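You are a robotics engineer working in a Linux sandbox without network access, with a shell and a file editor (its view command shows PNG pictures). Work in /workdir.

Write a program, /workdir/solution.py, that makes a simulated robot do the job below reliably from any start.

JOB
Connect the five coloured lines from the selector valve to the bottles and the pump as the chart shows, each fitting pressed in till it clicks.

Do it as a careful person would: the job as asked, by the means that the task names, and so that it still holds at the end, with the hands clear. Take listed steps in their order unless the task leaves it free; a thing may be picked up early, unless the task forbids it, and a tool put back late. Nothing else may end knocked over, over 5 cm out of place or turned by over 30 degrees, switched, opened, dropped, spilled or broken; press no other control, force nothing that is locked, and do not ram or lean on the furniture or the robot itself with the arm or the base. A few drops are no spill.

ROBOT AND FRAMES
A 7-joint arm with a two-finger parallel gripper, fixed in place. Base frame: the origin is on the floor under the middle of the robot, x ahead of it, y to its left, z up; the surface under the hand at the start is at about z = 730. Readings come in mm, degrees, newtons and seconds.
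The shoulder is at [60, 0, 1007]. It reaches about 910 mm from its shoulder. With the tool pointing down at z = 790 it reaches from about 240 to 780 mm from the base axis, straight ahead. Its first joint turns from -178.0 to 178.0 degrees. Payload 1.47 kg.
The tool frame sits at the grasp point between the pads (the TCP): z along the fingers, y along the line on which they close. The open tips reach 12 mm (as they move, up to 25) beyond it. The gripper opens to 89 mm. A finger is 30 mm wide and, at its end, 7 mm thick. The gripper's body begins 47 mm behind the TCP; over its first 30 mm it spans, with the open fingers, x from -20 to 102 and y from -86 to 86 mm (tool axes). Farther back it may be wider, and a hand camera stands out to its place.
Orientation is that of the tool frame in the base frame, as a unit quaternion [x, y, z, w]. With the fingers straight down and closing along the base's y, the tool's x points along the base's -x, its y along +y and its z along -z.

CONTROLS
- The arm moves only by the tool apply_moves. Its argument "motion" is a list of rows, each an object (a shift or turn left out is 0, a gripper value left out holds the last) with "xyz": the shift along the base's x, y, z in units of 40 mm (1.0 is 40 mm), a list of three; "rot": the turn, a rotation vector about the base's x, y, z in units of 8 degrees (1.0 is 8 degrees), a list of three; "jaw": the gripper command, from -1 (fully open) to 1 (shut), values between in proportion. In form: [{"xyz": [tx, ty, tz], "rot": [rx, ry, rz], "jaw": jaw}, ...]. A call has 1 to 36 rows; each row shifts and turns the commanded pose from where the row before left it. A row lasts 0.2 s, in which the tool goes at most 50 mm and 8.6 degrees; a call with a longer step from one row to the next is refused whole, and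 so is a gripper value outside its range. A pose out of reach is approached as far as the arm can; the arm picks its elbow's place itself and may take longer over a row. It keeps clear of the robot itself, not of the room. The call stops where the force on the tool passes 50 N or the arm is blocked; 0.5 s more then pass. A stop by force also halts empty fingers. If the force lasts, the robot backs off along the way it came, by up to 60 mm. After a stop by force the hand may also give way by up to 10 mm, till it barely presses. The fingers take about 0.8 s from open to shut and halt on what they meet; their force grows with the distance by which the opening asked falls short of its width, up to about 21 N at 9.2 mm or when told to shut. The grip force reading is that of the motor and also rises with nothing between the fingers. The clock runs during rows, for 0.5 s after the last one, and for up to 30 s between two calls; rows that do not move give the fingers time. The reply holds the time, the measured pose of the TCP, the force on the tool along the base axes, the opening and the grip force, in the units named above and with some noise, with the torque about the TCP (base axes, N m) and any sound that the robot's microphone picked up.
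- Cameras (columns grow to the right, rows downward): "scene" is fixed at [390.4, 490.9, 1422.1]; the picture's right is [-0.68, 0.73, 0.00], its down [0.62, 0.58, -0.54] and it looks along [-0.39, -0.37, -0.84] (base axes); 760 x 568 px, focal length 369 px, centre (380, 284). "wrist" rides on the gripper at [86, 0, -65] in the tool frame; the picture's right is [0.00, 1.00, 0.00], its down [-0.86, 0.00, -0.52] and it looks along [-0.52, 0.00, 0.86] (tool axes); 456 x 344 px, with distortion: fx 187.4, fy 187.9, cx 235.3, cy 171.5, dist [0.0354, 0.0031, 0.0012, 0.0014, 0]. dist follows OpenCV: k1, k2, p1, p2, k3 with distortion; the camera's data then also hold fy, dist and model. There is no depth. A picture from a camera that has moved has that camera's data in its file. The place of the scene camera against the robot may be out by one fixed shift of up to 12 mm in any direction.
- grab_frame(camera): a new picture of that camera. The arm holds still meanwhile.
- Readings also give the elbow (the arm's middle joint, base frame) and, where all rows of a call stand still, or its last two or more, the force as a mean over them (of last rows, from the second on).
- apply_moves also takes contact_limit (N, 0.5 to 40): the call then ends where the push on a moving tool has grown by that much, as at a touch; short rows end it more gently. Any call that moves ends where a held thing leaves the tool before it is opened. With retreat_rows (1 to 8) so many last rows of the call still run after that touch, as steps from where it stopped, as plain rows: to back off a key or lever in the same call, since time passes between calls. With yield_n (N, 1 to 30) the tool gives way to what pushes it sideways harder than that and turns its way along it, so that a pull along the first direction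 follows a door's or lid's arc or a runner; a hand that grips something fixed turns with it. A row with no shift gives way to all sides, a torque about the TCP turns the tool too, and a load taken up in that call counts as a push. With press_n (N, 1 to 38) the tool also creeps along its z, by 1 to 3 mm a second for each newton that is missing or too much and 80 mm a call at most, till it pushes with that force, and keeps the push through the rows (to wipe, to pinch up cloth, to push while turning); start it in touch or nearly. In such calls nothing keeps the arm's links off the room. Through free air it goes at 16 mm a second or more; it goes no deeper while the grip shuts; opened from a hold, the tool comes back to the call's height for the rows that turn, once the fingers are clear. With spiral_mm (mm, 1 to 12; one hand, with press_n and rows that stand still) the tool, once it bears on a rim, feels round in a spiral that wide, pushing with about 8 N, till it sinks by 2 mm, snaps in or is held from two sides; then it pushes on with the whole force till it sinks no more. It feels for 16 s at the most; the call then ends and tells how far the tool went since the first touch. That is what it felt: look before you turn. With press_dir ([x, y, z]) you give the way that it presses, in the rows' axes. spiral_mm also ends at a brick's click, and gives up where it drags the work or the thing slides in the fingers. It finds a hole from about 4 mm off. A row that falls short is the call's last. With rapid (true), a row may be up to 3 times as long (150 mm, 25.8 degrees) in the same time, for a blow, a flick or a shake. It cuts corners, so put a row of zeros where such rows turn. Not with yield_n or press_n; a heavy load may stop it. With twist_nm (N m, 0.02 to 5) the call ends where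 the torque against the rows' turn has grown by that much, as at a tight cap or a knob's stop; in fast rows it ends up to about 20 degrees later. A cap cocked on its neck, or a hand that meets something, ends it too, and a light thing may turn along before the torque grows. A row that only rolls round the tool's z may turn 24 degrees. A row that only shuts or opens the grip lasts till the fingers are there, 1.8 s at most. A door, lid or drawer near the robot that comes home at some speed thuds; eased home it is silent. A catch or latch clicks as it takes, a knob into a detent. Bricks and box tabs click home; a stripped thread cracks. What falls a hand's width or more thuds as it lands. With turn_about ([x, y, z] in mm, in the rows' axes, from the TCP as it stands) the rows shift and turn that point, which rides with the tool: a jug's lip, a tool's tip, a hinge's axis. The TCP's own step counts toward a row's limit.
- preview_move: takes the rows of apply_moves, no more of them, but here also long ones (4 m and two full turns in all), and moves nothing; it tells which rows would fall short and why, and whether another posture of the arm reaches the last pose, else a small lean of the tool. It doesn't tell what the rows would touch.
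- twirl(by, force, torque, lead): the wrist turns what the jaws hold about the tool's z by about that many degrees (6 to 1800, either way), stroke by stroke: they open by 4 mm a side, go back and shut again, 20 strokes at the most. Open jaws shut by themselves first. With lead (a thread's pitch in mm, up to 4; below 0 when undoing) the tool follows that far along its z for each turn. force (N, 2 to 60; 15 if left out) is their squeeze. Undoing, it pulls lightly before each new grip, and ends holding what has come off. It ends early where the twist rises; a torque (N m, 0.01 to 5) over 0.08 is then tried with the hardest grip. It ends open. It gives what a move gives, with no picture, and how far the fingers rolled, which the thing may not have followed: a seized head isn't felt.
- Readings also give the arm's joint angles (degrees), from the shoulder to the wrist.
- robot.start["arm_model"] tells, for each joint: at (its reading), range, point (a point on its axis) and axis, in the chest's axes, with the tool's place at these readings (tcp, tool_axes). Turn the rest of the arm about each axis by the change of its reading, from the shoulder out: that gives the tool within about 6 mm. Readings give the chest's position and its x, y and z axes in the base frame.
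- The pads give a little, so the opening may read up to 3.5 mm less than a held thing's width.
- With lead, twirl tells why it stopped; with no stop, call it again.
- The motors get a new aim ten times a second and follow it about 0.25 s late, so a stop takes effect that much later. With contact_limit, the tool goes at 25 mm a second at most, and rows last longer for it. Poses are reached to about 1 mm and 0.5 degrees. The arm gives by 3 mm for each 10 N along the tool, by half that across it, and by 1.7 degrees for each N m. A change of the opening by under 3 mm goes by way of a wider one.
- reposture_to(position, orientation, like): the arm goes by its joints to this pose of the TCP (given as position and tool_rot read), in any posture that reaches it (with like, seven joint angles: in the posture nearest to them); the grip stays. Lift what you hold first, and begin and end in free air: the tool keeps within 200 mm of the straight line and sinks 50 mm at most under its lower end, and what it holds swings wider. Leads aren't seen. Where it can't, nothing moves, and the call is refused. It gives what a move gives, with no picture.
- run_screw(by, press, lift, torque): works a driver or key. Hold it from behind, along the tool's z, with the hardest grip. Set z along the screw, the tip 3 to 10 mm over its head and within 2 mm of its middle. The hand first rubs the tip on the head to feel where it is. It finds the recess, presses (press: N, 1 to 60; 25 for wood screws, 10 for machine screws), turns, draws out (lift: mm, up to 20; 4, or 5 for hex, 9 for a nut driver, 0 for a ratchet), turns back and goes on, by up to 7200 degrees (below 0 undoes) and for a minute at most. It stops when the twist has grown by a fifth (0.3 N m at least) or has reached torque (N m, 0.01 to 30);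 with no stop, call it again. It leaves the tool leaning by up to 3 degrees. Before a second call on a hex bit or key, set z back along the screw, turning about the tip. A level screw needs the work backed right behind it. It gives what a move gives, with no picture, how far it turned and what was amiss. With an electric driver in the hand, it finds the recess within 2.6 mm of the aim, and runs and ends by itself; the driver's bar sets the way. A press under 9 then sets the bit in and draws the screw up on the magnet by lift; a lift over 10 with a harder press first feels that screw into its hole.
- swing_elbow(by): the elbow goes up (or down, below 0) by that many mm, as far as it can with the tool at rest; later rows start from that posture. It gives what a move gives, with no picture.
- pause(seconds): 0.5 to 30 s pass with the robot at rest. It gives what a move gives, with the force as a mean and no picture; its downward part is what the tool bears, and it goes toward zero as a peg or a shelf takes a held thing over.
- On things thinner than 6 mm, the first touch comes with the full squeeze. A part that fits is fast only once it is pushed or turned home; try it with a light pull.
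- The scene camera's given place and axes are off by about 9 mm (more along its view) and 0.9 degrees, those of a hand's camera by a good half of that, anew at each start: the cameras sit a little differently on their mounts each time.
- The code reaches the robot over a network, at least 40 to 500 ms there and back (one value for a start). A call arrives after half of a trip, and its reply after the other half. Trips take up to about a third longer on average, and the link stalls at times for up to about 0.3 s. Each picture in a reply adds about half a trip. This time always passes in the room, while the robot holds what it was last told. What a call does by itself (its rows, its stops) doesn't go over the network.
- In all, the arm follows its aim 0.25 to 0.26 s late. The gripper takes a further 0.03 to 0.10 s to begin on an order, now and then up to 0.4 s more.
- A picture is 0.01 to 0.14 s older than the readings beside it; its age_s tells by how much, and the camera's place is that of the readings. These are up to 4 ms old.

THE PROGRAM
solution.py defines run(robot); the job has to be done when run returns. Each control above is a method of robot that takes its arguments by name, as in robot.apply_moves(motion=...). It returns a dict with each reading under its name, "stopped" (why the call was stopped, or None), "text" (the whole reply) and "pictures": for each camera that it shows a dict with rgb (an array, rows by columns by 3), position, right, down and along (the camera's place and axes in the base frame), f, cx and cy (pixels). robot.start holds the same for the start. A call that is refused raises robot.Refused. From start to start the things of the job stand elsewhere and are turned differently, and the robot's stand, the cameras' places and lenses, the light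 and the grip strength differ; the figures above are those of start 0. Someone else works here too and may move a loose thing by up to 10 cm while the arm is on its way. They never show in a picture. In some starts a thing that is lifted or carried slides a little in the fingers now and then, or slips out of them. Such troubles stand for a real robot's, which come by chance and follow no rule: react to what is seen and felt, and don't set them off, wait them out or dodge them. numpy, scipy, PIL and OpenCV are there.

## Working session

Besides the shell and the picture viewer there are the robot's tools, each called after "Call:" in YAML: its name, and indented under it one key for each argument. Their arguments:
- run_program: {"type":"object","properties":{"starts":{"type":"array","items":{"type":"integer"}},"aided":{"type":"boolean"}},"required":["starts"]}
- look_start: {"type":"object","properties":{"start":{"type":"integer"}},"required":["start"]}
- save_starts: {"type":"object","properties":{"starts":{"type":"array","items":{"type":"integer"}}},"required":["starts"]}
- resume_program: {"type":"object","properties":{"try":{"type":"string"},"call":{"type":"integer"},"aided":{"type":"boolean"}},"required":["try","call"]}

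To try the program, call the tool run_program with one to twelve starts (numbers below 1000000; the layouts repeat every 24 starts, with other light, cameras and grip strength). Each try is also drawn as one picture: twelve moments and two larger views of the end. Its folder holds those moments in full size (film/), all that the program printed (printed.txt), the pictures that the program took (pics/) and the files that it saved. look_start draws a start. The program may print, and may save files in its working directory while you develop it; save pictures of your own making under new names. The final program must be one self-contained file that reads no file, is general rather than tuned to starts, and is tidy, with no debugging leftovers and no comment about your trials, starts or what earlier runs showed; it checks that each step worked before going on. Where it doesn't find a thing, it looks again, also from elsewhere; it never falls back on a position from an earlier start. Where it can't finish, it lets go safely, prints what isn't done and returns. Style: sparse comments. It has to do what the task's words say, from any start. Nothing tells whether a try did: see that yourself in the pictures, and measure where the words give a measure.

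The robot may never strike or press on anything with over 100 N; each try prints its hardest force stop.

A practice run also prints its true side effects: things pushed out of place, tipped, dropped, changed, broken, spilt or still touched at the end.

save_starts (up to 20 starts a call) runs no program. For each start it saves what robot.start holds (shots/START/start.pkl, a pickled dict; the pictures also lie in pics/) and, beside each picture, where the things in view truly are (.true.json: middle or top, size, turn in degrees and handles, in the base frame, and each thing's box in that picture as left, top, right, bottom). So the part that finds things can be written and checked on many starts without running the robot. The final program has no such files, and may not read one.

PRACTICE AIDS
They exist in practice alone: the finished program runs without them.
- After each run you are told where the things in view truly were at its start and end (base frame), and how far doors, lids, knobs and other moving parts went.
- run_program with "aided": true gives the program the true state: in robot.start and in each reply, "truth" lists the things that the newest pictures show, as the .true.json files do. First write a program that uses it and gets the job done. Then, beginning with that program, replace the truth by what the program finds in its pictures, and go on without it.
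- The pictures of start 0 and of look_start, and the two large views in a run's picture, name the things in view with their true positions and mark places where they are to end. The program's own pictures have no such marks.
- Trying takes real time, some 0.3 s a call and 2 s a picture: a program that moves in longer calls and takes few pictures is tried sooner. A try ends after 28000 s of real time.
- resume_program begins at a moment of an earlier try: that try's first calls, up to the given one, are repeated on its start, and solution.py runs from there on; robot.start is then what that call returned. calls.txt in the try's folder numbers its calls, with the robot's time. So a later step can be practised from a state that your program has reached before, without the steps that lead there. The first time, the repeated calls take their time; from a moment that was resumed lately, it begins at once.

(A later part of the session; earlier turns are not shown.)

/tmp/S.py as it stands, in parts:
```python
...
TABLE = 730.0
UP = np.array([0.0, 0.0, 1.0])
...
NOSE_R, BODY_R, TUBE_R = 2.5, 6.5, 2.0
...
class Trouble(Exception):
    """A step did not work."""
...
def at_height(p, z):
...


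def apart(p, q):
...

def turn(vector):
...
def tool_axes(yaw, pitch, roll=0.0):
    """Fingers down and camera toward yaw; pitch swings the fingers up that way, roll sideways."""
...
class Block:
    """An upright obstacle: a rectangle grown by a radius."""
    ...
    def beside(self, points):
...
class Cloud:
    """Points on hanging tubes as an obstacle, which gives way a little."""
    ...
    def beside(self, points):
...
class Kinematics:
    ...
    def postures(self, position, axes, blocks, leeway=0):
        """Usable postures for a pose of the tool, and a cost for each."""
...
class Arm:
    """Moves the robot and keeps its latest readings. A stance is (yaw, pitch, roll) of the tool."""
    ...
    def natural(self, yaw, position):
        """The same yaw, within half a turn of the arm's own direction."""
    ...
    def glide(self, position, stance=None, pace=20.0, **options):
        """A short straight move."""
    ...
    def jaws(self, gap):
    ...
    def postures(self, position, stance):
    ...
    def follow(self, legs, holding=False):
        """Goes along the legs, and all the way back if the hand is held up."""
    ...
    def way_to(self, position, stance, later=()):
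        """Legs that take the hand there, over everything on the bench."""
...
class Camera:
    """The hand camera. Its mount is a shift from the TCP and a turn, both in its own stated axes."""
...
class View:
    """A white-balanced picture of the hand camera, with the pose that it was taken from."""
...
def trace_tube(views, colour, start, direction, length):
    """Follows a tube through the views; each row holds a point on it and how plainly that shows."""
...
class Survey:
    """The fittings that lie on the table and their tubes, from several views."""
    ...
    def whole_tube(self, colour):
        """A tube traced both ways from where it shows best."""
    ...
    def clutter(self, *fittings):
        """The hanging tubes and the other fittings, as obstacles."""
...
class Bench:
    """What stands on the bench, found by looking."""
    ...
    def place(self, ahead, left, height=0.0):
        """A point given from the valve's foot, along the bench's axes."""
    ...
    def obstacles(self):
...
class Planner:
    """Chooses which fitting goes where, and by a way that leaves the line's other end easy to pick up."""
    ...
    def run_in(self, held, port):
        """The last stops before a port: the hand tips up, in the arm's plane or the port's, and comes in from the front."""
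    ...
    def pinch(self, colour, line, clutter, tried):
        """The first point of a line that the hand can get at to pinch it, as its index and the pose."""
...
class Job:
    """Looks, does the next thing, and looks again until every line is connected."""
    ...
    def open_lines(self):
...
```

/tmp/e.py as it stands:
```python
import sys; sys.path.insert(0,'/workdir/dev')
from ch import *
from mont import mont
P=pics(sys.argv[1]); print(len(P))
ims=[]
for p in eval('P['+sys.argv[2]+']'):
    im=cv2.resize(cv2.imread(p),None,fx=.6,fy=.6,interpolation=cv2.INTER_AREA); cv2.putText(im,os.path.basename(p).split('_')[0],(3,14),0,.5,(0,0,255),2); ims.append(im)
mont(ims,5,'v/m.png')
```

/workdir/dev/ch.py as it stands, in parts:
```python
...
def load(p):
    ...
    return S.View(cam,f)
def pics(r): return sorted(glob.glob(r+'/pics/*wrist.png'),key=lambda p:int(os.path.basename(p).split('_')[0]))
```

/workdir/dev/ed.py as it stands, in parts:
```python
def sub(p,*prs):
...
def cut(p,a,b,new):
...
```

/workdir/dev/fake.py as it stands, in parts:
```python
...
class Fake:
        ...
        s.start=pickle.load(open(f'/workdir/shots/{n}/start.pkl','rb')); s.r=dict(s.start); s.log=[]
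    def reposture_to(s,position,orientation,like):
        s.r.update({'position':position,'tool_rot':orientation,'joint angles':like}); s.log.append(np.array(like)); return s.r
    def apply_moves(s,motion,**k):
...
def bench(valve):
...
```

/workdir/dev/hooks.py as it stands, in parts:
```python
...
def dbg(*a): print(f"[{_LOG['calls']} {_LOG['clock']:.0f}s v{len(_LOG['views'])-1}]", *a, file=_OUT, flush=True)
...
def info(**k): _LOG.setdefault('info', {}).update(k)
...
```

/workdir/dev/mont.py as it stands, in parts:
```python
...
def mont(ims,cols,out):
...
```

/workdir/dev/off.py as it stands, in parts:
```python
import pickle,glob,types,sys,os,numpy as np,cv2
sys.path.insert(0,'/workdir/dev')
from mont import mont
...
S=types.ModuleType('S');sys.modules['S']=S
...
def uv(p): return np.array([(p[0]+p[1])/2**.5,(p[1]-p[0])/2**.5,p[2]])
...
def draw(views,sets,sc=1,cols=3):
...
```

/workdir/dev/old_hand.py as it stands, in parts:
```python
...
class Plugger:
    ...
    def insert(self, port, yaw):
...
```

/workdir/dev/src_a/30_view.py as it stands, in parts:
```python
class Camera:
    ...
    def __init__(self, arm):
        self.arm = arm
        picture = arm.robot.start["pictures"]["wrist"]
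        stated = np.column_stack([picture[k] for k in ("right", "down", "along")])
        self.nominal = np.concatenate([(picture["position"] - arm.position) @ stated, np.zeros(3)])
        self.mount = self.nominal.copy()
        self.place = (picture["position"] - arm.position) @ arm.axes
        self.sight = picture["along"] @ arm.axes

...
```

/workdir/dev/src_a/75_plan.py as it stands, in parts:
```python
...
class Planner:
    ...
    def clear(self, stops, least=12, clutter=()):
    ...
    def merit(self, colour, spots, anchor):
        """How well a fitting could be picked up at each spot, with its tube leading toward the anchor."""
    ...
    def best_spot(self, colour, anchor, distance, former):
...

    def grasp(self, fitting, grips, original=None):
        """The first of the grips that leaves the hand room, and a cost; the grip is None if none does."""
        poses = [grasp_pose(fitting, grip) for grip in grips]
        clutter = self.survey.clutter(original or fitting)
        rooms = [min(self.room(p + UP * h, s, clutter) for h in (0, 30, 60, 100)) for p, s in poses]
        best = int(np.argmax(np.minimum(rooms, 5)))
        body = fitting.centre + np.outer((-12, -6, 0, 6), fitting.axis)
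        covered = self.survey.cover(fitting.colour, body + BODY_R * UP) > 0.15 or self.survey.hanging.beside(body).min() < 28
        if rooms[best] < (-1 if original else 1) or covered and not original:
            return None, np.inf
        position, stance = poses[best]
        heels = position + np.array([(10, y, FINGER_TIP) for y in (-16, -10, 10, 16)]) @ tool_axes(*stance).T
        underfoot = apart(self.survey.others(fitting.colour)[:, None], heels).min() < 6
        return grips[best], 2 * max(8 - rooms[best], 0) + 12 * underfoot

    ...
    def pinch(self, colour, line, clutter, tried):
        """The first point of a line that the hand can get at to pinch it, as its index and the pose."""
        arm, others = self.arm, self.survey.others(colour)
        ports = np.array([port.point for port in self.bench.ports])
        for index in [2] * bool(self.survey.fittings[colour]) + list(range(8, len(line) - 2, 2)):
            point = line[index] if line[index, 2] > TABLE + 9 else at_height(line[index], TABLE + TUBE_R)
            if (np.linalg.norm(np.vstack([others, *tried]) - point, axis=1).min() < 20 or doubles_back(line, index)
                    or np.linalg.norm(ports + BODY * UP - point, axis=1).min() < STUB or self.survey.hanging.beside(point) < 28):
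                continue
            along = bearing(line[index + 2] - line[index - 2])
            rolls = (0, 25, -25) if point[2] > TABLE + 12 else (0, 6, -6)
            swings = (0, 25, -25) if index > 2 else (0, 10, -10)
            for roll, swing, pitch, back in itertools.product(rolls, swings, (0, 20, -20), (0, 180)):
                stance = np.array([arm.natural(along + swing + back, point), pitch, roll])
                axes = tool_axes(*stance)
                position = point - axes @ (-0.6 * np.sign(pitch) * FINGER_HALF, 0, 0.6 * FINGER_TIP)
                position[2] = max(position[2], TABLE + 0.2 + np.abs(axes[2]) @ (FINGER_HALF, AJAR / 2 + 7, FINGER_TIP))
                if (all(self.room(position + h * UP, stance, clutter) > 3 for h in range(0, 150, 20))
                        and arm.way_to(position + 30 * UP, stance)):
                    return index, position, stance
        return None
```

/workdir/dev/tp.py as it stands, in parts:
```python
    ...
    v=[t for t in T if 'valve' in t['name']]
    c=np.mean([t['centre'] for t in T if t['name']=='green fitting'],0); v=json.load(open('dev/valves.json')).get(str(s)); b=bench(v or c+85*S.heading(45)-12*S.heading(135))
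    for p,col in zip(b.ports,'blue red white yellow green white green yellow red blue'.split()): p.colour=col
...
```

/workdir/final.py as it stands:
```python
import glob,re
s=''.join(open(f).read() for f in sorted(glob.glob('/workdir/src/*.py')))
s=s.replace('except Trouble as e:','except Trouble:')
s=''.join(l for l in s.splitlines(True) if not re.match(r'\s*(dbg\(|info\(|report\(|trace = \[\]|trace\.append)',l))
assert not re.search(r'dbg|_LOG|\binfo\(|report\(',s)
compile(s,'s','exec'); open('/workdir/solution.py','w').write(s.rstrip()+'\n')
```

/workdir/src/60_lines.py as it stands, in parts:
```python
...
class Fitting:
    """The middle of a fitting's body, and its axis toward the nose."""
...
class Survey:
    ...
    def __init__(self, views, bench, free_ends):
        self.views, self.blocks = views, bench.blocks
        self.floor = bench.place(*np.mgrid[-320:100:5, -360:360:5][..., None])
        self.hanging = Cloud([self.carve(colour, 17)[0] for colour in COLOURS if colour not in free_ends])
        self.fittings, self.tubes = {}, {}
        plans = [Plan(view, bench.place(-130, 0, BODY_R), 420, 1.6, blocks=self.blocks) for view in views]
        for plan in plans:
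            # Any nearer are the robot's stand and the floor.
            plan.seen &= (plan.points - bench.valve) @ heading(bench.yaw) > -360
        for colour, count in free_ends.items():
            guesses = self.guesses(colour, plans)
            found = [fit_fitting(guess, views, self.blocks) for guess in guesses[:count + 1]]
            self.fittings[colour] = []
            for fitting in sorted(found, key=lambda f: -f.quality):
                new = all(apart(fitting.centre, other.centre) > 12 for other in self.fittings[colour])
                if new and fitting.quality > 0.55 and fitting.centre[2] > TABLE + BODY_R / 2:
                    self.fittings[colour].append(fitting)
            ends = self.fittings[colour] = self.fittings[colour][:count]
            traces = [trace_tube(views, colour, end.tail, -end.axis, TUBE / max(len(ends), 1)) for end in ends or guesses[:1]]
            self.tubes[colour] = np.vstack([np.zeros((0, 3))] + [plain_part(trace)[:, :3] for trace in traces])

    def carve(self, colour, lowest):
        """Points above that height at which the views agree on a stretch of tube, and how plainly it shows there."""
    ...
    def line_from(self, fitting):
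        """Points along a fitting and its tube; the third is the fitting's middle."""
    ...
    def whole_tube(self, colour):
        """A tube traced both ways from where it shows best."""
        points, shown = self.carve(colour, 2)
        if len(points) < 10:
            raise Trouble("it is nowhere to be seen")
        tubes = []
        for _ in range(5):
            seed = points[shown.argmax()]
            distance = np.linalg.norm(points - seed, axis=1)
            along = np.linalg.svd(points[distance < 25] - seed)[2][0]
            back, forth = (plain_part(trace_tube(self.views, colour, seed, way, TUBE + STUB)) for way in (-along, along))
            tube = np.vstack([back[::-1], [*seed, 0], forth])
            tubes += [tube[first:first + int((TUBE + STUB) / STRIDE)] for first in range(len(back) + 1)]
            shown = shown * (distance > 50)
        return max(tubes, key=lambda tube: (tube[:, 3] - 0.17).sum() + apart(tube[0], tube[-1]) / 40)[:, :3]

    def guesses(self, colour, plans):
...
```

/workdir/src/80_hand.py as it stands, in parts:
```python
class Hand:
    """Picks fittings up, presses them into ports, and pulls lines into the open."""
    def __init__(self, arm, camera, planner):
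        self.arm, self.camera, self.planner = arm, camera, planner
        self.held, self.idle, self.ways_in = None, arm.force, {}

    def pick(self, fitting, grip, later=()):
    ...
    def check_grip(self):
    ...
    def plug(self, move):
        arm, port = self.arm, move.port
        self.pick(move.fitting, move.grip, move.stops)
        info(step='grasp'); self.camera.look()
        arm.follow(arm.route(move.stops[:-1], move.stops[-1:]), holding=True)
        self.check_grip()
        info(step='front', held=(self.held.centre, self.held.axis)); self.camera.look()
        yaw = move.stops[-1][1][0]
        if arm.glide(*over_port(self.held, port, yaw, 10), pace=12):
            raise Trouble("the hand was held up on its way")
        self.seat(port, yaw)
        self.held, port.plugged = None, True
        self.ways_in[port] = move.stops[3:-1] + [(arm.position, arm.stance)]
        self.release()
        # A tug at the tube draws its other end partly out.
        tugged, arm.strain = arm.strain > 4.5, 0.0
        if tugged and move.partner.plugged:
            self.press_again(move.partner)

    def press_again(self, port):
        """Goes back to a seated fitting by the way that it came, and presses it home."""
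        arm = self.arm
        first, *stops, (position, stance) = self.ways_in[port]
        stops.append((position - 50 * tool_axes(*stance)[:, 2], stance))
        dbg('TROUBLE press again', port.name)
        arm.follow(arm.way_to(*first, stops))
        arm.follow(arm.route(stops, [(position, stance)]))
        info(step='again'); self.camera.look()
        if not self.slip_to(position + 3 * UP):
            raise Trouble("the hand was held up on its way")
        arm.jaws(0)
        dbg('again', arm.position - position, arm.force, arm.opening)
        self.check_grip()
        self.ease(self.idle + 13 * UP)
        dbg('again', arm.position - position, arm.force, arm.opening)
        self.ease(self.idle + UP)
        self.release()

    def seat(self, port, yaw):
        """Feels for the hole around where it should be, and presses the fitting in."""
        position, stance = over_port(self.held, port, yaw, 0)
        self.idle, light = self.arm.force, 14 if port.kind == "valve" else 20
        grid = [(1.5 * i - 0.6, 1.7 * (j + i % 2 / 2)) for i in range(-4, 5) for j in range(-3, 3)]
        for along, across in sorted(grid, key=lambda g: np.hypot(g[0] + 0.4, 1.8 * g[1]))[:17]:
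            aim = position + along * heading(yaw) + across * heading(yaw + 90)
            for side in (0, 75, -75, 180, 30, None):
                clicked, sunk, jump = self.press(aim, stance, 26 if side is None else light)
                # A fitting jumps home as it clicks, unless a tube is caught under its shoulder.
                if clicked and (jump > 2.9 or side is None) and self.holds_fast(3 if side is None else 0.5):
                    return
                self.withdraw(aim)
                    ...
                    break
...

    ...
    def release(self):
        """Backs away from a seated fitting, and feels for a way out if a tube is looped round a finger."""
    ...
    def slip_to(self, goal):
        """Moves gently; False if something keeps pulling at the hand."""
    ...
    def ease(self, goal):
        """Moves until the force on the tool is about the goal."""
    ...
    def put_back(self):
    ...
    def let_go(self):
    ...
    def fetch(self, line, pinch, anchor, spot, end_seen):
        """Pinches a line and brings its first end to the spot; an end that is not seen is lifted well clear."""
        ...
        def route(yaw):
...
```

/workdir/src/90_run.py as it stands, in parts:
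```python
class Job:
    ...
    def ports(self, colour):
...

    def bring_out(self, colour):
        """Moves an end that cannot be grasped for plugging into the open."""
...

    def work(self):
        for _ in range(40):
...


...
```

```bash
cd /workdir && cat > dev/replay.py <<'E'
# rebuild bench and views of a final-build run from its pictures
from fake import *
ax=lambda f:np.column_stack([f[k] for k in ('right','down','along')])
def replay(r):
    n=int(r.split('start')[-1]); rob=Fake(n); d=rob.start
    R0=S.Rotation.from_quat(d['tool_rot']).as_matrix(); w=d['pictures']['wrist']
    C=R0.T@ax(w); t=R0.T@(np.array(w['position'])-d['position'])
    P=sorted(glob.glob(r+'/pics/*wrist.png'),key=lambda p:int(os.path.basename(p).split('_')[0]))
    arm=S.Arm(rob); cam=S.Camera(arm); k=[0]
    def mk(i,opening):
        f={a:(np.array(v) if isinstance(v,list) else v) for a,v in json.load(open(P[i][:-3]+'json')).items()}; f['rgb']=cv2.imread(P[i])[:,:,::-1].copy()
        keep=arm.position,arm.axes,arm.opening
        arm.axes=ax(f)@C.T; arm.position=f['position']-arm.axes@t; arm.opening=opening
        v=S.View(cam,f); v.name=os.path.basename(P[i]).split('_')[0]; arm.position,arm.axes,arm.opening=keep; return v
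    def look():
        k[0]+=1; return mk(k[0],89)
    cam.look=look; S.info=lambda **k:None
    b=S.Bench(arm,cam); b.uv=lambda p:((np.array(p)-S.at_height(b.valve,730))@S.turn(b.yaw*S.UP)).round()
    first=S.Survey([look() for _ in range(3)],b,dict.fromkeys(S.COLOURS,2))
    return arm,b,S.Planner(arm,b,first),lambda i:mk(i,23),len(P)
E
cat > /tmp/f.py <<'E'
import sys; sys.path.insert(0,'/workdir/dev')
from replay import *
arm,b,pl,mk,n=replay('runs/062_start4243')
V=[mk(i) for i in range(48,56)]; print([v.name for v in V])
for p in b.ports: p.plugged=p.colour=='red' or p.kind=='pump'
arm.blocks=b.blocks+[S.Block(p.point,p.point[2]+30,6.5) for p in b.ports if p.plugged]
s=pl.survey=S.Survey(V,b,dict(white=1,yellow=2,blue=2,green=2))
print(s.fittings['white'])
tube=s.whole_tube('white'); print(b.uv(tube[::5]))
anchor=[p.point for p in b.ports if p.kind=='pump'][0]
line=max(tube,tube[::-1],key=lambda l:np.linalg.norm(l[0]-anchor))
pin=pl.pinch('white',line,s.clutter(),[]) or pl.pinch('white',line,[],[]); print(pin and (pin[0],b.uv(line[pin[0]]),pin[2]))
t2=S.trace_tube(V,'white',anchor+30*S.UP,S.UP,S.TUBE); print(np.c_[b.uv(t2[::4,:3]),t2[::4,3]])
draw(V,[(tube,(255,0,255)),(t2[:,:3],(0,255,0))],cols=3)
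E
python3 /tmp/f.py
```

```text
['661', '665', '669', '673', '678', '683', '688', '694']
[]
[[  -7. -124.  127.]
 [  -7. -113.  100.]
 [   2. -102.   74.]
 [  15. -105.   47.]
 [  21. -130.   33.]
 [  23. -158.   23.]
 [  19. -187.   22.]
 [  16. -216.   28.]
 [  13. -244.   20.]
 [  22. -265.    1.]
 [  42. -285.   -2.]
 [  54. -297.   22.]
 [  67. -299.   49.]
 [  82. -302.   75.]]
(14, array([  54., -297.,   22.]), array([200.22,   0.  ,   0.  ]))
[[ -42.   -112.    136.      0.22]
 [ -42.   -122.    158.      0.14]
 [ -34.   -127.    180.      0.17]
 [ -24.   -120.    200.      0.17]
 [ -18.   -113.    222.      0.12]
 [ -15.   -102.    244.      0.15]
 [ -11.    -87.    261.      0.16]
 [  -8.    -72.    280.      0.19]
 [  -3.    -56.    298.      0.16]
 [   0.    -44.    318.      0.12]
 [   3.    -30.    337.      0.12]
 [   9.    -15.    355.      0.12]
 [  13.      1.    373.      0.12]
 [  16.     16.    390.      0.12]
 [  19.     32.    409.      0.12]]
```

View /workdir/v/m.png

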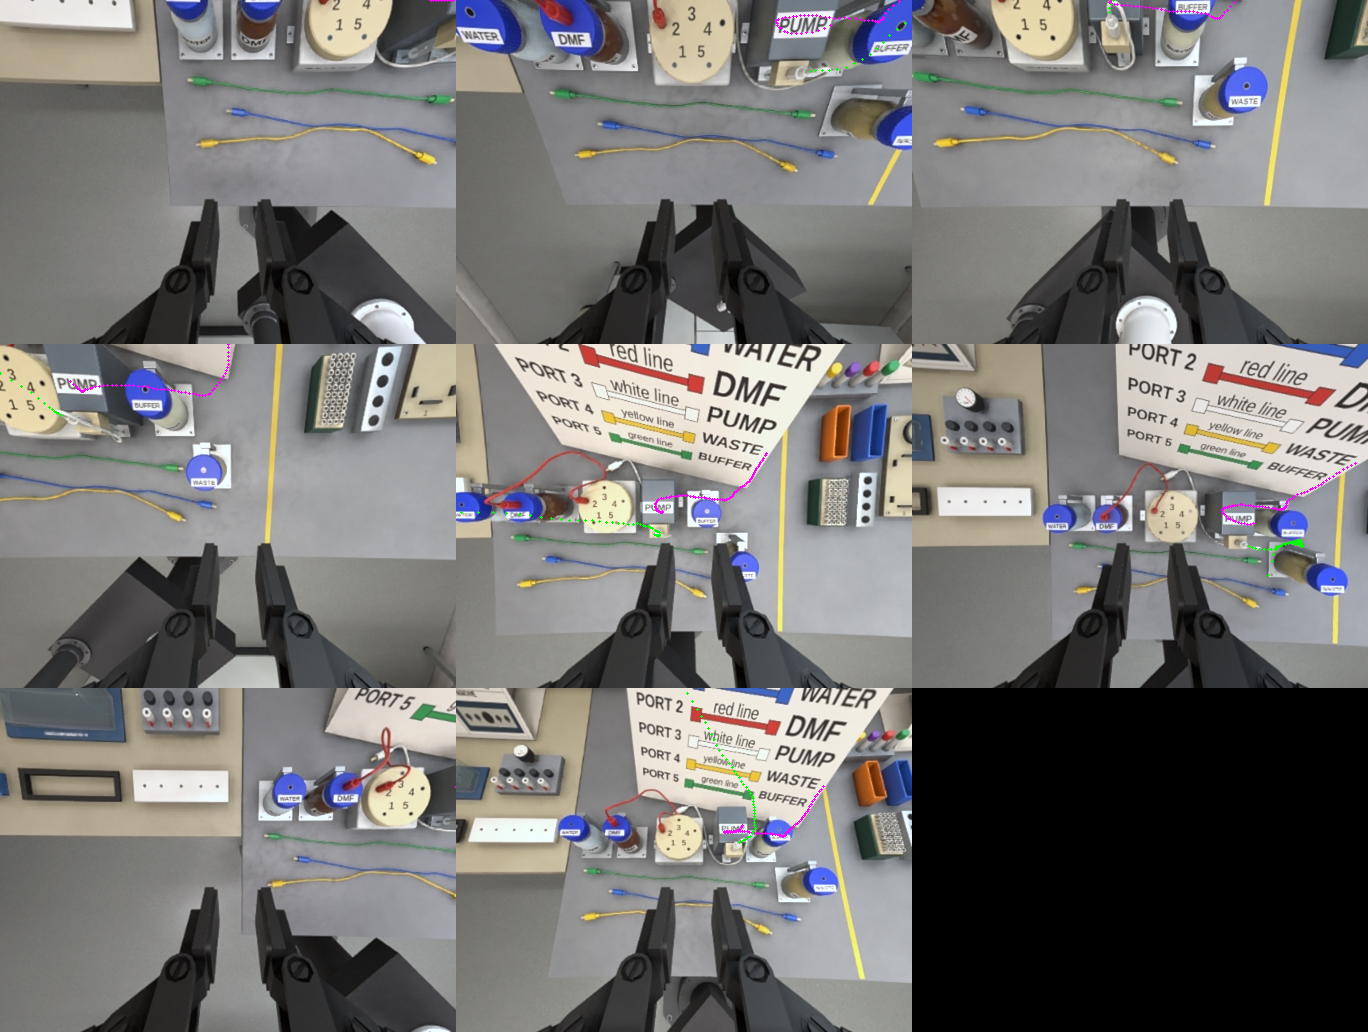

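```bash
cd /workdir && python3 - <<'E'
import sys; sys.path.insert(0,'/workdir/dev')
from ch import *
P=pics('runs/062_start4247'); print([(i,int(os.path.basename(p).split('_')[0])) for i,p in enumerate(P)][14:])
E
python3 /tmp/e.py runs/062_start4247 15:105:3
```

```text
[(14, 110), (15, 115), (16, 119), (17, 129), (18, 134), (19, 202), (20, 206), (21, 210), (22, 214), (23, 218), (24, 222), (25, 226), (26, 232), (27, 237), (28, 241), (29, 264), (30, 268), (31, 273), (32, 276), (33, 280), (34, 284), (35, 289), (36, 294), (37, 299), (38, 303), (39, 333), (40, 337), (41, 341), (42, 350), (43, 355), (44, 426), (45, 430), (46, 434), (47, 443), (48, 448), (49, 510), (50, 514), (51, 518), (52, 525), (53, 530), (54, 1521), (55, 1525), (56, 1529), (57, 1535), (58, 1540), (59, 1608), (60, 1612), (61, 1616), (62, 1622), (63, 1627), (64, 1705), (65, 1709), (66, 1713), (67, 1716), (68, 1720), (69, 1724), (70, 1732), (71, 1737), (72, 1742), (73, 1747), (74, 1776), (75, 1780), (76, 1784), (77, 1791), (78, 1797), (79, 1864), (80, 1868), (81, 1872), (82, 1880), (83, 1885), (84, 1953), (85, 1957), (86, 1961), (87, 1966), (88, 1972), (89, 2037), (90, 2041), (91, 2045), (92, 2053), (93, 2058), (94, 2128), (95, 2132), (96, 2136), (97, 2144), (98, 2149), (99, 2210), (100, 2214), (101, 2218), (102, 2226), (103, 2231), (104, 2236), (105, 2240)]
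106
```

View /workdir/v/m.png

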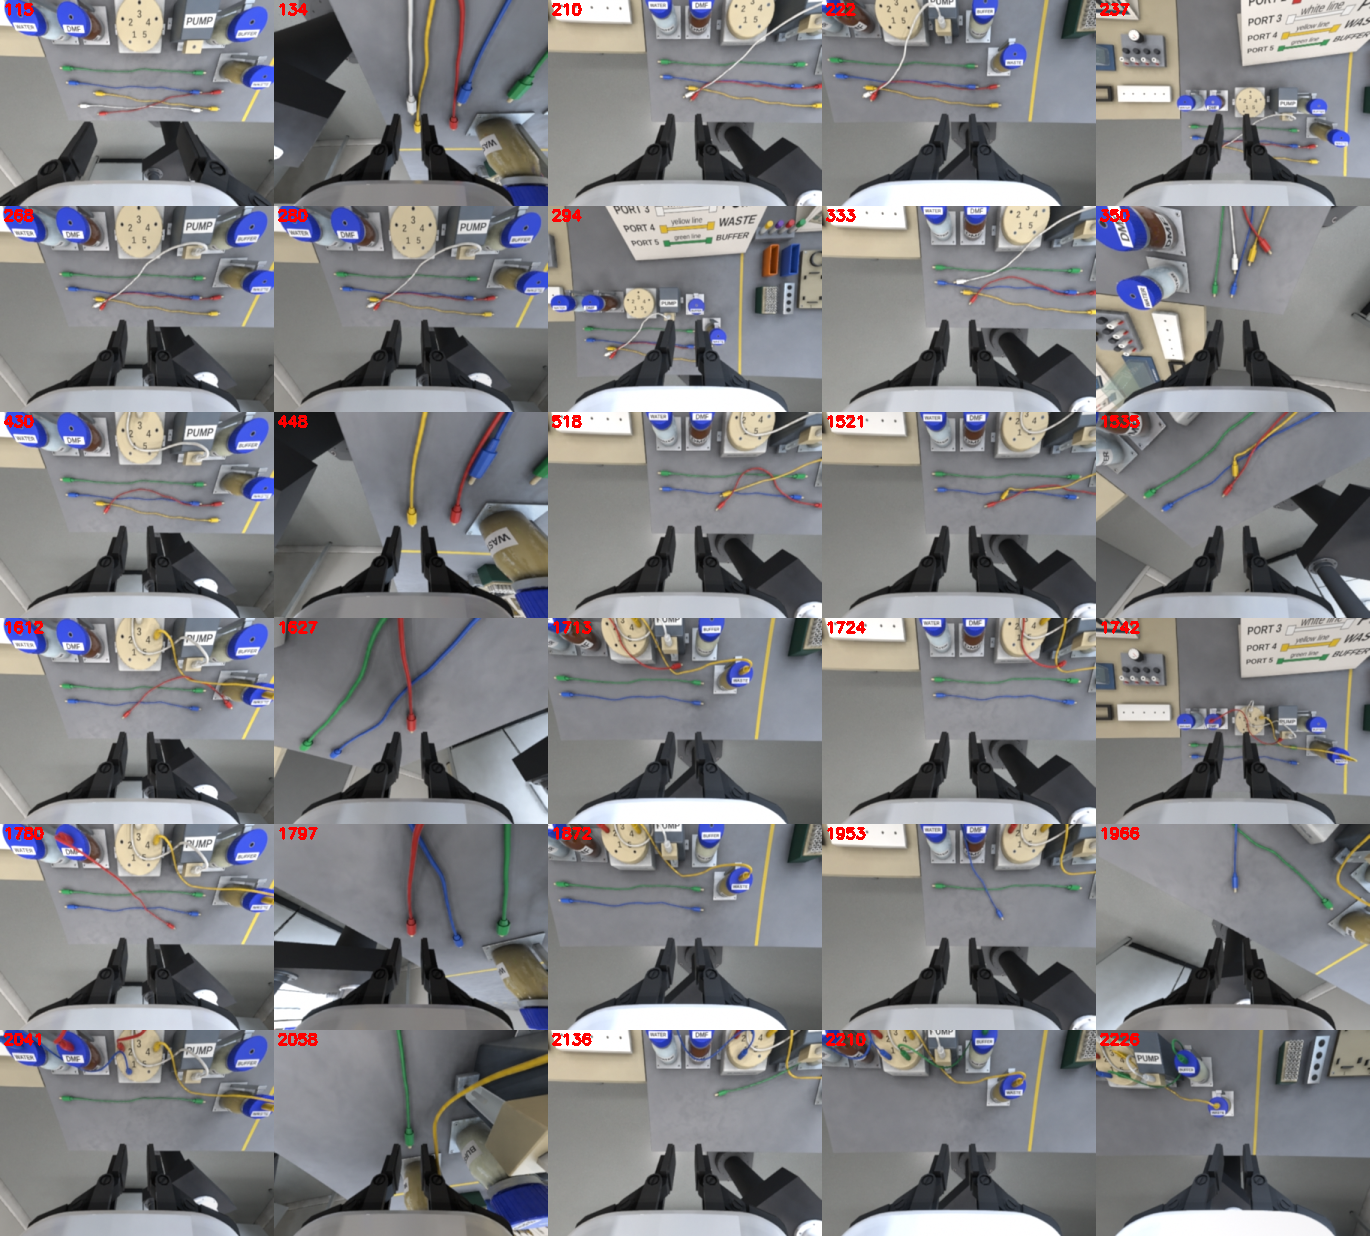

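```bash
cd /workdir && cp -r src dev/src_062 && python3 - <<'E'
import sys; sys.path.insert(0,'dev')
from ed import sub,cut
cut('src/80_hand.py','    def press_again(self, port):','    def seat(self, port, yaw):','''    def regrip(self, port):
        """Goes back to a seated fitting by the way that it came, and takes hold of it."""
        arm = self.arm
        first, *stops, (position, stance) = self.ways_in[port]
        stops.append((position - 50 * tool_axes(*stance)[:, 2], stance))
        dbg('TROUBLE regrip', port.name)
        arm.follow(arm.way_to(*first, stops))
        arm.follow(arm.route(stops, [(position, stance)]))
        info(step='again'); self.camera.look()
        if not self.slip_to(position + 3 * UP):
            raise Trouble("the hand was held up on its way")
        arm.jaws(0)
        dbg('again', arm.position - position, arm.force, arm.opening)

    def press_again(self, port):
        self.regrip(port)
        self.check_grip()
        self.ease(self.idle + 13 * UP)
        self.ease(self.idle + UP)
        self.release()

    def lay_out(self, port):
        """Draws a line's seated end out again, lifts the whole line and lays it down in the open."""
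        arm = self.arm
        self.regrip(port)
        self.ease(self.idle)
        if arm.glide(arm.position + 22 * UP, pace=1, contact_limit=18) or arm.opening < BODY_R:
            dbg('stuck', arm.force, arm.opening)
            self.ease(self.idle)
            self.release()
            self.press_again(port)
            raise Trouble("its seated end does not come out")
        dbg('drawn', arm.force, arm.opening)
        port.plugged = False
        arm.follow(arm.route(self.ways_in[port][-2::-1]), holding=True)
        try:
            arm.follow(next(filter(None, map(arm.route, self.planner.lanes(port.colour))), []), holding=True)
        except Trouble:
            self.put_back()
            raise
        info(step='laid'); self.camera.look()
        self.let_go()

''')
sub('src/75_plan.py','''    def grasp(self, fitting, grips, original=None):''','''    def lanes(self, colour):
        """Lists of stops that lay a hanging line down straight across the table, the best first."""
        lanes = []
        for ahead, way in itertools.product(range(-230, -140, 20), (-1, 1)):
            points = np.array([self.bench.place(ahead, 15 + way * left, height)
                               for left, height in ((-180, 0), (-110, 390), (90, 270), (180, 36))])
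            stance = np.array([self.arm.natural(self.bench.yaw - 90 * way, points[-1]), 0, 0])
            lanes.append((self.merit(colour, points[[0, -1]], points[2]).sum(), [(p, stance) for p in points[1:]]))
        return [stops for _, stops in sorted(lanes, key=lambda lane: -lane[0]) if self.clear(stops, 5, [self.survey.hanging])]

    def grasp(self, fitting, grips, original=None):''')
cut('src/90_run.py','    def bring_out(self, colour):','    def work(self):','''    def pinches(self, colour):
        """For each loose end: its line, where to pinch it, what anchors it and where it is to lie."""
        planner, survey = self.planner, self.planner.survey
        ends = survey.fittings[colour]
        lines = [survey.line_from(end) for end in ends]
        if not ends:
            far_from = self.anchor(colour, self.bench.valve)[0]
            lines = [max(tube, tube[::-1], key=lambda line: np.linalg.norm(line[0] - far_from)) for tube in survey.whole_tube(colour)]
        for line in lines:
            anchor, distance = self.anchor(colour, line[-1])
            pinch = planner.pinch(colour, line, survey.clutter(*ends), self.tried) or planner.pinch(colour, line, [], self.tried)
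            if pinch:
                yield line, pinch, anchor, planner.best_spot(colour, anchor, distance, line[0])

    def bring_out(self, colour):
        """Moves an end that cannot be grasped for plugging into the open; failing that, begins the line anew."""
        seated = [port for port in self.ports(colour) if port.plugged]
        options = list(self.pinches(colour))
        if seated and (not options or self.setbacks[colour] % 4 == 3):
            self.hand.lay_out(seated[0])
        elif options:
            line, pinch, anchor, spot = min(options, key=lambda option: option[1][0])
            self.tried.append(line[pinch[0]])
            self.hand.fetch(line, pinch, anchor, spot, bool(self.planner.survey.fittings[colour]))
        else:
            self.misses, self.tried = [], []
            raise Trouble("there is no way to get hold of it")

''')
sub('src/60_lines.py','''        """A tube traced both ways from where it shows best."""
        points, shown = self.carve(colour, 2)
        if len(points) < 10:
            raise Trouble("it is nowhere to be seen")
''','''        """A tube traced both ways from where it shows best, as a list that is empty if none shows."""
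        points, shown = self.carve(colour, 2)
        shown = shown * self.trusted(colour, points)
        if np.count_nonzero(shown) < 10:
            return []
''')
sub('src/60_lines.py','''        return max(tubes, key=lambda tube: (tube[:, 3] - 0.17).sum() + apart(tube[0], tube[-1]) / 40)[:, :3]
''','''        return [max(tubes, key=lambda tube: (tube[:, 3] - 0.17).sum() + apart(tube[0], tube[-1]) / 40)[:, :3]]

    def trusted(self, colour, points):
        """Where a tube can be told by its colour alone; labels, holders and the chart are white too."""
        return (colour != "white") | (self.open_table.beside(points) < 0)
''')
sub('src/60_lines.py','''        self.hanging = Cloud([self.carve''','''        self.open_table = Block(bench.place(-180, 15), TABLE, 0, (110, 230), bench.yaw)
        self.hanging = Cloud([self.carve''')
sub('src/75_plan.py','''        for index in [2] * bool(self.survey.fittings[colour]) + list(range(8, len(line) - 2, 2)):
''','''        indices = range(8, len(line) - 2, 2)
        for index in [2, *indices] if self.survey.fittings[colour] else [i for i in indices if self.survey.trusted(colour, line[i])]:
''')
E
sed -n 70,200p dev/hooks.py; grep -n 'for _ in range(5)' -A10 src/60_lines.py
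```

```text
                _st['drop'] = None; dbg('TROUBLE forced drop at', self.position, self.stance); self.jaws(40); self.robot.pause(seconds=1); self.jaws(0)
        return _leg(self, *a)
    Hand.pick = _pk; Arm.leg = _lg
if 5000 <= _N < 5100:
    _pick = Hand.pick
    def _pk(self, *a): _pick(self, *a); self.arm.strain = 9
    Hand.pick = _pk
if 5100 <= _N < 5200:
    # the green line's ends count as missed twice, so that it has to be brought out
    _step = Job.step
    def _sp(self, lines):
        if 'green' in lines and not _LOG.get('forced'):
            _LOG['forced'] = 1; self.misses += [f.centre for f in self.planner.survey.fittings['green']] * 2
        _step(self, lines)
    Job.step = _sp
165:        for _ in range(5):
166-            seed = points[shown.argmax()]
167-            distance = np.linalg.norm(points - seed, axis=1)
168-            along = np.linalg.svd(points[distance < 25] - seed)[2][0]
169-            back, forth = (plain_part(trace_tube(self.views, colour, seed, way, TUBE + STUB)) for way in (-along, along))
170-            tube = np.vstack([back[::-1], [*seed, 0], forth])
171-            tubes += [tube[first:first + int((TUBE + STUB) / STRIDE)] for first in range(len(back) + 1)]
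172-            shown = shown * (distance > 50)
173-        return [max(tubes, key=lambda tube: (tube[:, 3] - 0.17).sum() + apart(tube[0], tube[-1]) / 40)[:, :3]]
174-
175-    def trusted(self, colour, points):
```

```bash
cd /workdir && python3 - <<'E'
import sys; sys.path.insert(0,'dev')
from ed import sub,cut
sub('src/80_hand.py','''        try:
            arm.follow(next(filter(None, map(arm.route, self.planner.lanes(port.colour))), []), holding=True)
        except Trouble:
            self.put_back()
            raise
''','''        self.held = self.seated[port]
        arm.follow(next(filter(None, map(arm.route, self.planner.lanes(port.colour))), []), holding=True)
''')
sub('src/80_hand.py','''        self.held, self.idle, self.ways_in = None, arm.force, {}
''','''        self.held, self.idle = None, arm.force
        self.seated, self.ways_in = {}, {}
''')
sub('src/80_hand.py','''        self.held, port.plugged = None, True
''','''        self.seated[port], self.held, port.plugged = self.held, None, True
''')
sub('src/60_lines.py','''        shown = shown * self.trusted(colour, points)
        if np.count_nonzero(shown) < 10:
''','''        trusted = self.trusted(colour, points)
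        points, shown = points[trusted], shown[trusted]
        if len(points) < 10:
''')
open('dev/hooks.py','a').write('''if 7000 <= _N < 7300:
    # the second end of each line is dropped once over its port; below 7200 the line must then be laid out anew
    _seat = Hand.seat; _step = Job.step; _st = dict(dropped=set(), due=None)
    def _se(self, port, yaw):
        if port.colour not in _st['dropped'] and any(p.plugged and p.colour == port.colour for p in self.planner.bench.ports):
            _st['dropped'].add(port.colour); _st['due'] = port.colour; dbg('TROUBLE forced drop over', port.name)
            self.arm.jaws(30); self.arm.robot.pause(seconds=1); self.arm.jaws(0); raise Trouble('forced drop')
        _seat(self, port, yaw)
    def _sp(self, lines):
        if 7100 <= _N < 7200 and len(self.open_lines()) < 5: raise Trouble('enough')
        if _st['due'] and _N < 7200:
            c, _st['due'] = _st['due'], None; self.best_move = lambda l: None; self.pinches = lambda c: []
            _step(self, lines); del self.best_move, self.pinches
        else: _step(self, lines)
    Hand.seat = _se; Job.step = _sp
''')
E
cat > /tmp/f.py <<'E'
import sys; sys.path.insert(0,'/workdir/dev')
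from replay import *
import time
arm,b,pl,mk,n=replay('runs/062_start4243')
V=[mk(i) for i in range(48,56)]
for p in b.ports: p.plugged=p.colour=='red' or p.kind=='pump'
s=pl.survey=S.Survey(V,b,dict(white=1,yellow=2,blue=2,green=2))
j=S.Job.__new__(S.Job); j.planner=pl; j.bench=b; j.tried=[]; j.arm=arm
print([(b.uv(o[0][o[1][0]])) for o in j.pinches('white')])
held=S.Fitting('white',np.array([-5,0,20.]),np.array([-np.cos(.3),0,np.sin(.3)]))
VV=json.load(open('dev/valves.json'))
for k,v in sorted(VV.items(),key=lambda kv:int(kv[0])):
    bb=bench(v); bb.blocks=bb.obstacles(); arm.blocks=bb.blocks; pl.bench=bb; s.hanging=S.Cloud([]); out=''
    for port in bb.ports:
        ri=pl.run_in(held,port)
        if not ri: out+='- '; continue
        arm.position,arm.stance=ri[0]; q,c=arm.kinematics.postures(ri[0][0],S.tool_axes(*ri[0][1]),arm.blocks); arm.joints=q[c.argmin()]
        L=pl.lanes('white'); out+=str(next((i for i,l in enumerate(L) if arm.route(l)),'X'))+' '
    print(k,v[:2],out,flush=True)
E
timeout 150 python3 /tmp/f.py; ./build.sh
```

```text
[]
2 [343.0, 562.1] 0 0 0 0 0 0 0 0 0 0 
3 [307.8, 597.3] 0 0 0 0 0 0 0 0 0 0 
7 [272.1, 632.7] 0 0 0 0 0 0 0 0 0 0 
9 [307.6, 597.3] 0 0 0 0 0 0 0 0 0 0 
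16 [307.3, 526.7] 0 0 0 0 0 0 0 0 0 0 
19 [343.0, 491.6] 0 0 0 0 0 0 0 0 0 0 
```

Call:
run_program:
  starts: [7123,7127]
  aided: true

```text
start 7123: the program ran to its end; ended at 766 s after 533 calls; force stops 0; side effects: none; picture: runs/064_start7123/film.png
truly, at the start (base frame, mm): red line middle [206.0, 280.0, 732.0]; red fitting middle [71.0, 427.0, 736.0], turned 43.0 degrees; red fitting middle [341.0, 132.0, 736.0], turned 42.0 degrees; white line middle [162.0, 366.0, 732.0]; white fitting middle [20.0, 507.0, 736.0], turned 45.0 degrees; white fitting middle [304.0, 224.0, 736.0], turned 45.0 degrees; yellow line middle [210.0, 378.0, 732.0]; yellow fitting middle [70.0, 520.0, 736.0], turned 46.0 degrees; yellow fitting middle [331.0, 221.0, 736.0], turned 30.0 degrees; blue line middle [278.0, 351.0, 732.0]; blue fitting middle [157.0, 509.0, 736.0], turned 37.0 degrees; blue fitting middle [398.0, 190.0, 736.0], turned 33.0 degrees; green line middle [276.0, 438.0, 732.0]; green fitting middle [146.0, 590.0, 736.0], turned 40.0 degrees; green fitting middle [405.0, 285.0, 736.0], turned 40.0 degrees
truly, at the end (base frame, mm): red line middle [347.0, 520.0, 884.0]; red fitting middle [261.0, 579.0, 850.0], turned 53.0 degrees; red fitting middle [325.0, 525.0, 800.0], turned -164.0 degrees; white line middle [167.0, 372.0, 732.0]; white fitting middle [20.0, 507.0, 736.0], turned 45.0 degrees; white fitting middle [303.0, 228.0, 736.0], turned 33.0 degrees; yellow line middle [210.0, 378.0, 732.0]; yellow fitting middle [69.0, 519.0, 736.0], turned 47.0 degrees; yellow fitting middle [331.0, 221.0, 736.0], turned 30.0 degrees; blue line middle [278.0, 351.0, 732.0]; blue fitting middle [157.0, 509.0, 736.0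], turned 37.0 degrees; blue fitting middle [398.0, 190.0, 736.0], turned 33.0 degrees; green line middle [276.0, 438.0, 732.0]; green fitting middle [146.0, 590.0, 736.0], turned 40.0 degrees; green fitting middle [405.0, 285.0, 736.0], turned 40.0 degrees; line chart middle [552.0, 541.0, 863.0], turned -58.0 degrees
red line: forced drop
Stopped: enough
Not connected: the yellow, green, blue, white line(s).

start 7127: the program ran to its end; ended at 1432 s after 1065 calls; force stops 0; side effects: none; picture: runs/064_start7127/film.png
truly, at the start (base frame, mm): red line middle [158.0, 440.0, 734.0]; red fitting middle [-8.0, 548.0, 736.0], turned 51.0 degrees; red fitting middle [326.0, 333.0, 736.0], turned 54.0 degrees; white line middle [108.0, 467.0, 732.0]; white fitting middle [-29.0, 613.0, 736.0], turned 45.0 degrees; white fitting middle [243.0, 320.0, 736.0], turned 43.0 degrees; yellow line middle [165.0, 441.0, 732.0]; yellow fitting middle [48.0, 603.0, 736.0], turned 38.0 degrees; yellow fitting middle [288.0, 283.0, 736.0], turned 42.0 degrees; blue line middle [148.0, 532.0, 732.0]; blue fitting middle [18.0, 683.0, 736.0], turned 41.0 degrees; blue fitting middle [279.0, 380.0, 736.0], turned 41.0 degrees; green line middle [183.0, 573.0, 732.0]; green fitting middle [46.0, 718.0, 736.0], turned 43.0 degrees; green fitting middle [320.0, 427.0, 736.0], turned 43.0 degrees
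truly, at the end (base frame, mm): red line middle [203.0, 460.0, 736.0]; red fitting middle [39.0, 559.0, 736.0], turned -106.0 degrees; red fitting middle [317.0, 302.0, 736.0], turned -157.0 degrees; white line middle [373.0, 400.0, 800.0]; white fitting middle [307.0, 455.0, 738.0], turned -83.0 degrees; white fitting middle [347.0, 384.0, 741.0], turned -143.0 degrees; yellow line middle [345.0, 488.0, 823.0]; yellow fitting middle [388.0, 374.0, 850.0], turned 109.0 degrees; yellow fitting middle [306.0, 616.0, 800.0], turned 99.0 degrees; blue line middle [154.0, 538.0, 732.0]; blue fitting middle [17.0, 684.0, 736.0], turned 44.0 degrees; blue fitting middle [287.0, 390.0, 736.0], turned 36.0 degrees; green line middle [163.0, 556.0, 732.0]; green fitting middle [49.0, 714.0, 736.0], turned 24.0 degrees; green fitting middle [317.0, 431.0, 736.0], turned 55.0 degrees; manifold cover middle [11.0, 937.0, 739.0], turned -45.0 degrees
white line: the fingers missed the line
white line: forced drop
yellow line: forced drop
yellow line: the fingers came down on something
Stopped: enough
Not connected: the red, green, blue, white line(s).
```

```bash
cd /workdir; python3 final.py; for r in runs/064_start7123 runs/064_start7127; do echo == $r; grep -h -E 'TROUBLE|MOVE|again|drawn|stuck|heard|pinch|stopped' $r/dbg.txt | cut -c1-170; done; cat dev/n.py
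```

```text
== runs/064_start7123
[96 113s v15] MOVE red bottle grip (16, 0) hi [-244, 137, 77] via [-250, 140, 80] front [-108, 134, 166] yaw -7
[147 198s v19] heard snap
[182 247s v22] MOVE red 2 grip (20, 0) hi [-195, -58, 77] via [-180, -35, 80] front [-100, 36, 117] yaw 0
[213 292s v26] TROUBLE forced drop over 2
[216 296s v26] TROUBLE forced drop
[281 377s v37] TROUBLE regrip bottle
[295 408s v38] again [0.6 0.4 3.5] [ 0.49  0.77 -0.14] 12.8
[296 414s v38] heard pop
[296 414s v38] drawn [-0.03  0.32  0.17] 12.8
[338 468s v42] MOVE red bottle grip (16, 0) hi [-123, 174, 112] via [-110, 140, 150] front [-108, 134, 166] yaw -7
[384 544s v46] heard snap
[428 608s v49] MOVE red 2 grip (20, 0) hi [-191, -78, 77] via [-180, -70, 80] front [-99, 50, 117] yaw -7
[483 690s v53] heard snap
== runs/064_start7127
[104 112s v15] MOVE white pump grip (16, 0) hi [-193, -129, 112] via [-145, -70, 150] front [-146, -72, 155] yaw -21
[154 195s v19] heard snap
[241 311s v30] pinch 2 9 [ 27.71 594.21 755.2 ] [-18.94   0.     0.  ] 0.0 [-0.05  0.15  1.95] True
[241 311s v30] TROUBLE the fingers missed the line
[303 388s v41] pinch 22 66 [142.22 561.41 767.92] [-3.46  0.    0.  ] 2.3 [ 0.05  0.08 -0.05] True
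[369 472s v53] pinch 26 66 [160.89 556.67 777.91] [0.33 0.   0.  ] 2.8 [ 0.01  0.08 -0.02] True
[398 502s v57] MOVE white 3 grip (20, 0) hi [-124, 52, 77] via [-110, 35, 80] front [-74, 14, 114] yaw -7
[436 554s v61] TROUBLE forced drop over 3
[439 558s v61] TROUBLE forced drop
[494 621s v71] TROUBLE regrip pump
[506 644s v72] again [ 0.8 -0.3  2.4] [0.04 0.51 0.24] 12.9
[507 650s v72] heard pop
[507 650s v72] drawn [-0.11  0.23 -0.25] 12.9
[546 700s v76] MOVE yellow bottle grip (16, 0) hi [-260, -280, 77] via [-285, -315, 80] front [-175, -180, 166] yaw -49
[598 781s v80] heard snap
[642 840s v83] MOVE yellow 4 grip (20, 0) hi [-163, -11, 77] via [-145, 0, 80] front [-97, -9, 117] yaw -14
[681 892s v87] TROUBLE forced drop over 4
[684 896s v87] TROUBLE forced drop
[749 972s v97] TROUBLE regrip bottle
[762 997s v98] again [-1.7 -0.5  3.7] [0.24 0.82 0.26] 13.0
[763 1002s v98] heard pop
[763 1002s v98] drawn [-0.03  0.16 -0.12] 12.4
[805 1055s v102] MOVE yellow bottle grip (16, 0) hi [-216, -244, 112] via [-250, -315, 150] front [-170, -186, 166] yaw -49
[819 1085s v104] TROUBLE the fingers came down on something
[835 1103s v107] MOVE yellow bottle grip (16, 0) hi [-290, 0, 390] via [-110, 35, 220] front [-173, -183, 166] yaw -49
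[897 1199s v111] heard snap
[969 1292s v121] MOVE yellow 4 grip (20, 0) hi [-160, -35, 77] via [-145, -35, 80] front [-98, -9, 117] yaw -14
[1016 1362s v125] heard snap
import pickle,numpy as np,sys
for a in sys.argv[1:]:
    r,i,j=a.split(':'); print(r)
    for n in pickle.load(open('/workdir/runs/'+r.replace('_','_start')+'/log.pkl','rb'))['notes']:
        if int(i)<=n[0]<=int(j): print('  ',n[0],n[1][:5],n[3],n[4],n[5],n[7])
```

```bash
cd /workdir && python3 - <<'E'
import sys; sys.path.insert(0,'dev')
import pickle,cv2
from mont import mont
ims=[]
for r,I in (('7123',(37,39,41)),('7127',(71,73,75,97,99,101))):
    F=pickle.load(open(f'runs/064_start{r}/frames.pkl','rb'))
    ims+=[cv2.resize(F[i]['rgb'][:,:,::-1],None,fx=.85,fy=.85) for i in I]
mont(ims,3,'v/m.png')
E
tail -1 runs/064_start7127/dbg.txt; tail -1 runs/064_start7123/dbg.txt; python3 dev/n.py 064_7123:294:322 | cut -c1-90
```

```text
[1065 1432s v128] real time 1242 cpu 164 MB 425
[533 766s v56] real time 548 cpu 62 MB 408
064_7123
   294 apply [243.1, 563.6, 865.9] [0.06, -0.04, 0.01] 23.3 [0.01, 0.0, 0.01]
   295 apply [243.0, 564.9, 866.3] [0.49, 0.77, -0.14] 12.8 [0.09, 0.02, 0.07]
   296 apply [243.2, 564.1, 889.0] [-0.03, 0.32, 0.17] 12.8 [-0.02, 0.01, -0.01]
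   297 repos [207.8, 536.4, 892.8] [-0.1, 0.5, -0.4] 12.8 [-0.01, 0.03, 0.04]
   298 repos [171.3, 508.7, 896.3] [-0.3, 0.1, -0.3] 12.8 [0.0, 0.06, 0.01]
   299 repos [171.8, 509.0, 895.6] [0.6, 0.8, -0.9] 12.8 [0.0, 0.01, 0.02]
   300 repos [171.8, 508.7, 895.6] [-0.1, -0.2, -0.1] 12.8 [-0.02, 0.01, -0.03]
   301 repos [171.7, 508.8, 896.3] [0.9, 0.5, -0.3] 12.8 [0.02, -0.01, 0.0]
   302 repos [172.2, 508.6, 895.9] [-0.1, -0.1, 0.8] 12.8 [-0.01, -0.01, -0.01]
   303 repos [171.9, 508.7, 896.4] [0.4, 0.2, 0.7] 12.8 [-0.01, 0.0, -0.01]
   304 repos [191.2, 482.0, 928.8] [1.5, 0.9, -0.7] 12.8 [0.01, 0.0, 0.0]
   305 repos [209.4, 454.2, 960.3] [-0.4, 0.0, -0.5] 12.8 [0.0, -0.02, -0.01]
   306 repos [228.4, 427.5, 992.5] [-0.4, -0.1, -0.3] 12.4 [0.0, 0.03, 0.02]
   307 repos [247.6, 399.5, 1024.7] [0.3, 0.0, 0.2] 12.4 [-0.01, -0.02, 0.0]
   308 repos [266.5, 372.8, 1056.4] [-0.2, 0.2, 0.2] 12.4 [0.01, 0.02, 0.03]
   309 repos [285.2, 345.6, 1087.8] [0.4, -0.3, -0.3] 12.4 [0.04, -0.03, 0.0]
   310 repos [303.9, 318.1, 1119.8] [0.2, -0.5, 0.5] 12.4 [0.01, -0.02, 0.0]
   311 pause [304.0, 318.1, 1119.9] [-0.01, 0.03, -0.37] 12.4 [0.02, -0.04, 0.01]
   312 repos [256.8, 365.7, 1079.6] [0.4, 0.3, -0.3] 12.4 [0.0, -0.02, 0.01]
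   313 repos [209.8, 412.5, 1039.7] [-0.2, -0.6, -0.5] 12.4 [-0.02, -0.03, 0.01]
   314 repos [162.5, 460.0, 1000.0] [0.8, 0.3, 0.7] 12.4 [-0.01, -0.02, -0.01]
   315 repos [141.7, 480.7, 921.9] [0.4, 0.3, 0.0] 12.4 [0.01, 0.03, -0.01]
   316 repos [120.1, 502.6, 843.7] [0.1, 0.6, -0.9] 12.4 [-0.01, -0.03, -0.02]
   317 repos [99.9, 522.9, 765.8] [-0.2, 0.8, 0.5] 12.4 [-0.02, 0.05, -0.04]
   318 pause [98.8, 523.1, 766.1] [0.15, -0.14, -0.26] 12.4 [0.0, -0.01, 0.0]
   320 apply [98.8, 523.1, 766.1] [0.1, -0.21, 0.02] 22.4 [0.0, -0.03, 0.03]
   321 apply [99.4, 522.4, 810.6] [-0.16, -0.01, 0.26] 22.4 [-0.01, 0.0, 0.01]
   322 repos [99.2, 522.4, 865.3] [-0.3, 0.0, 0.6] 22.4 [-0.01, 0.01, -0.03]
```

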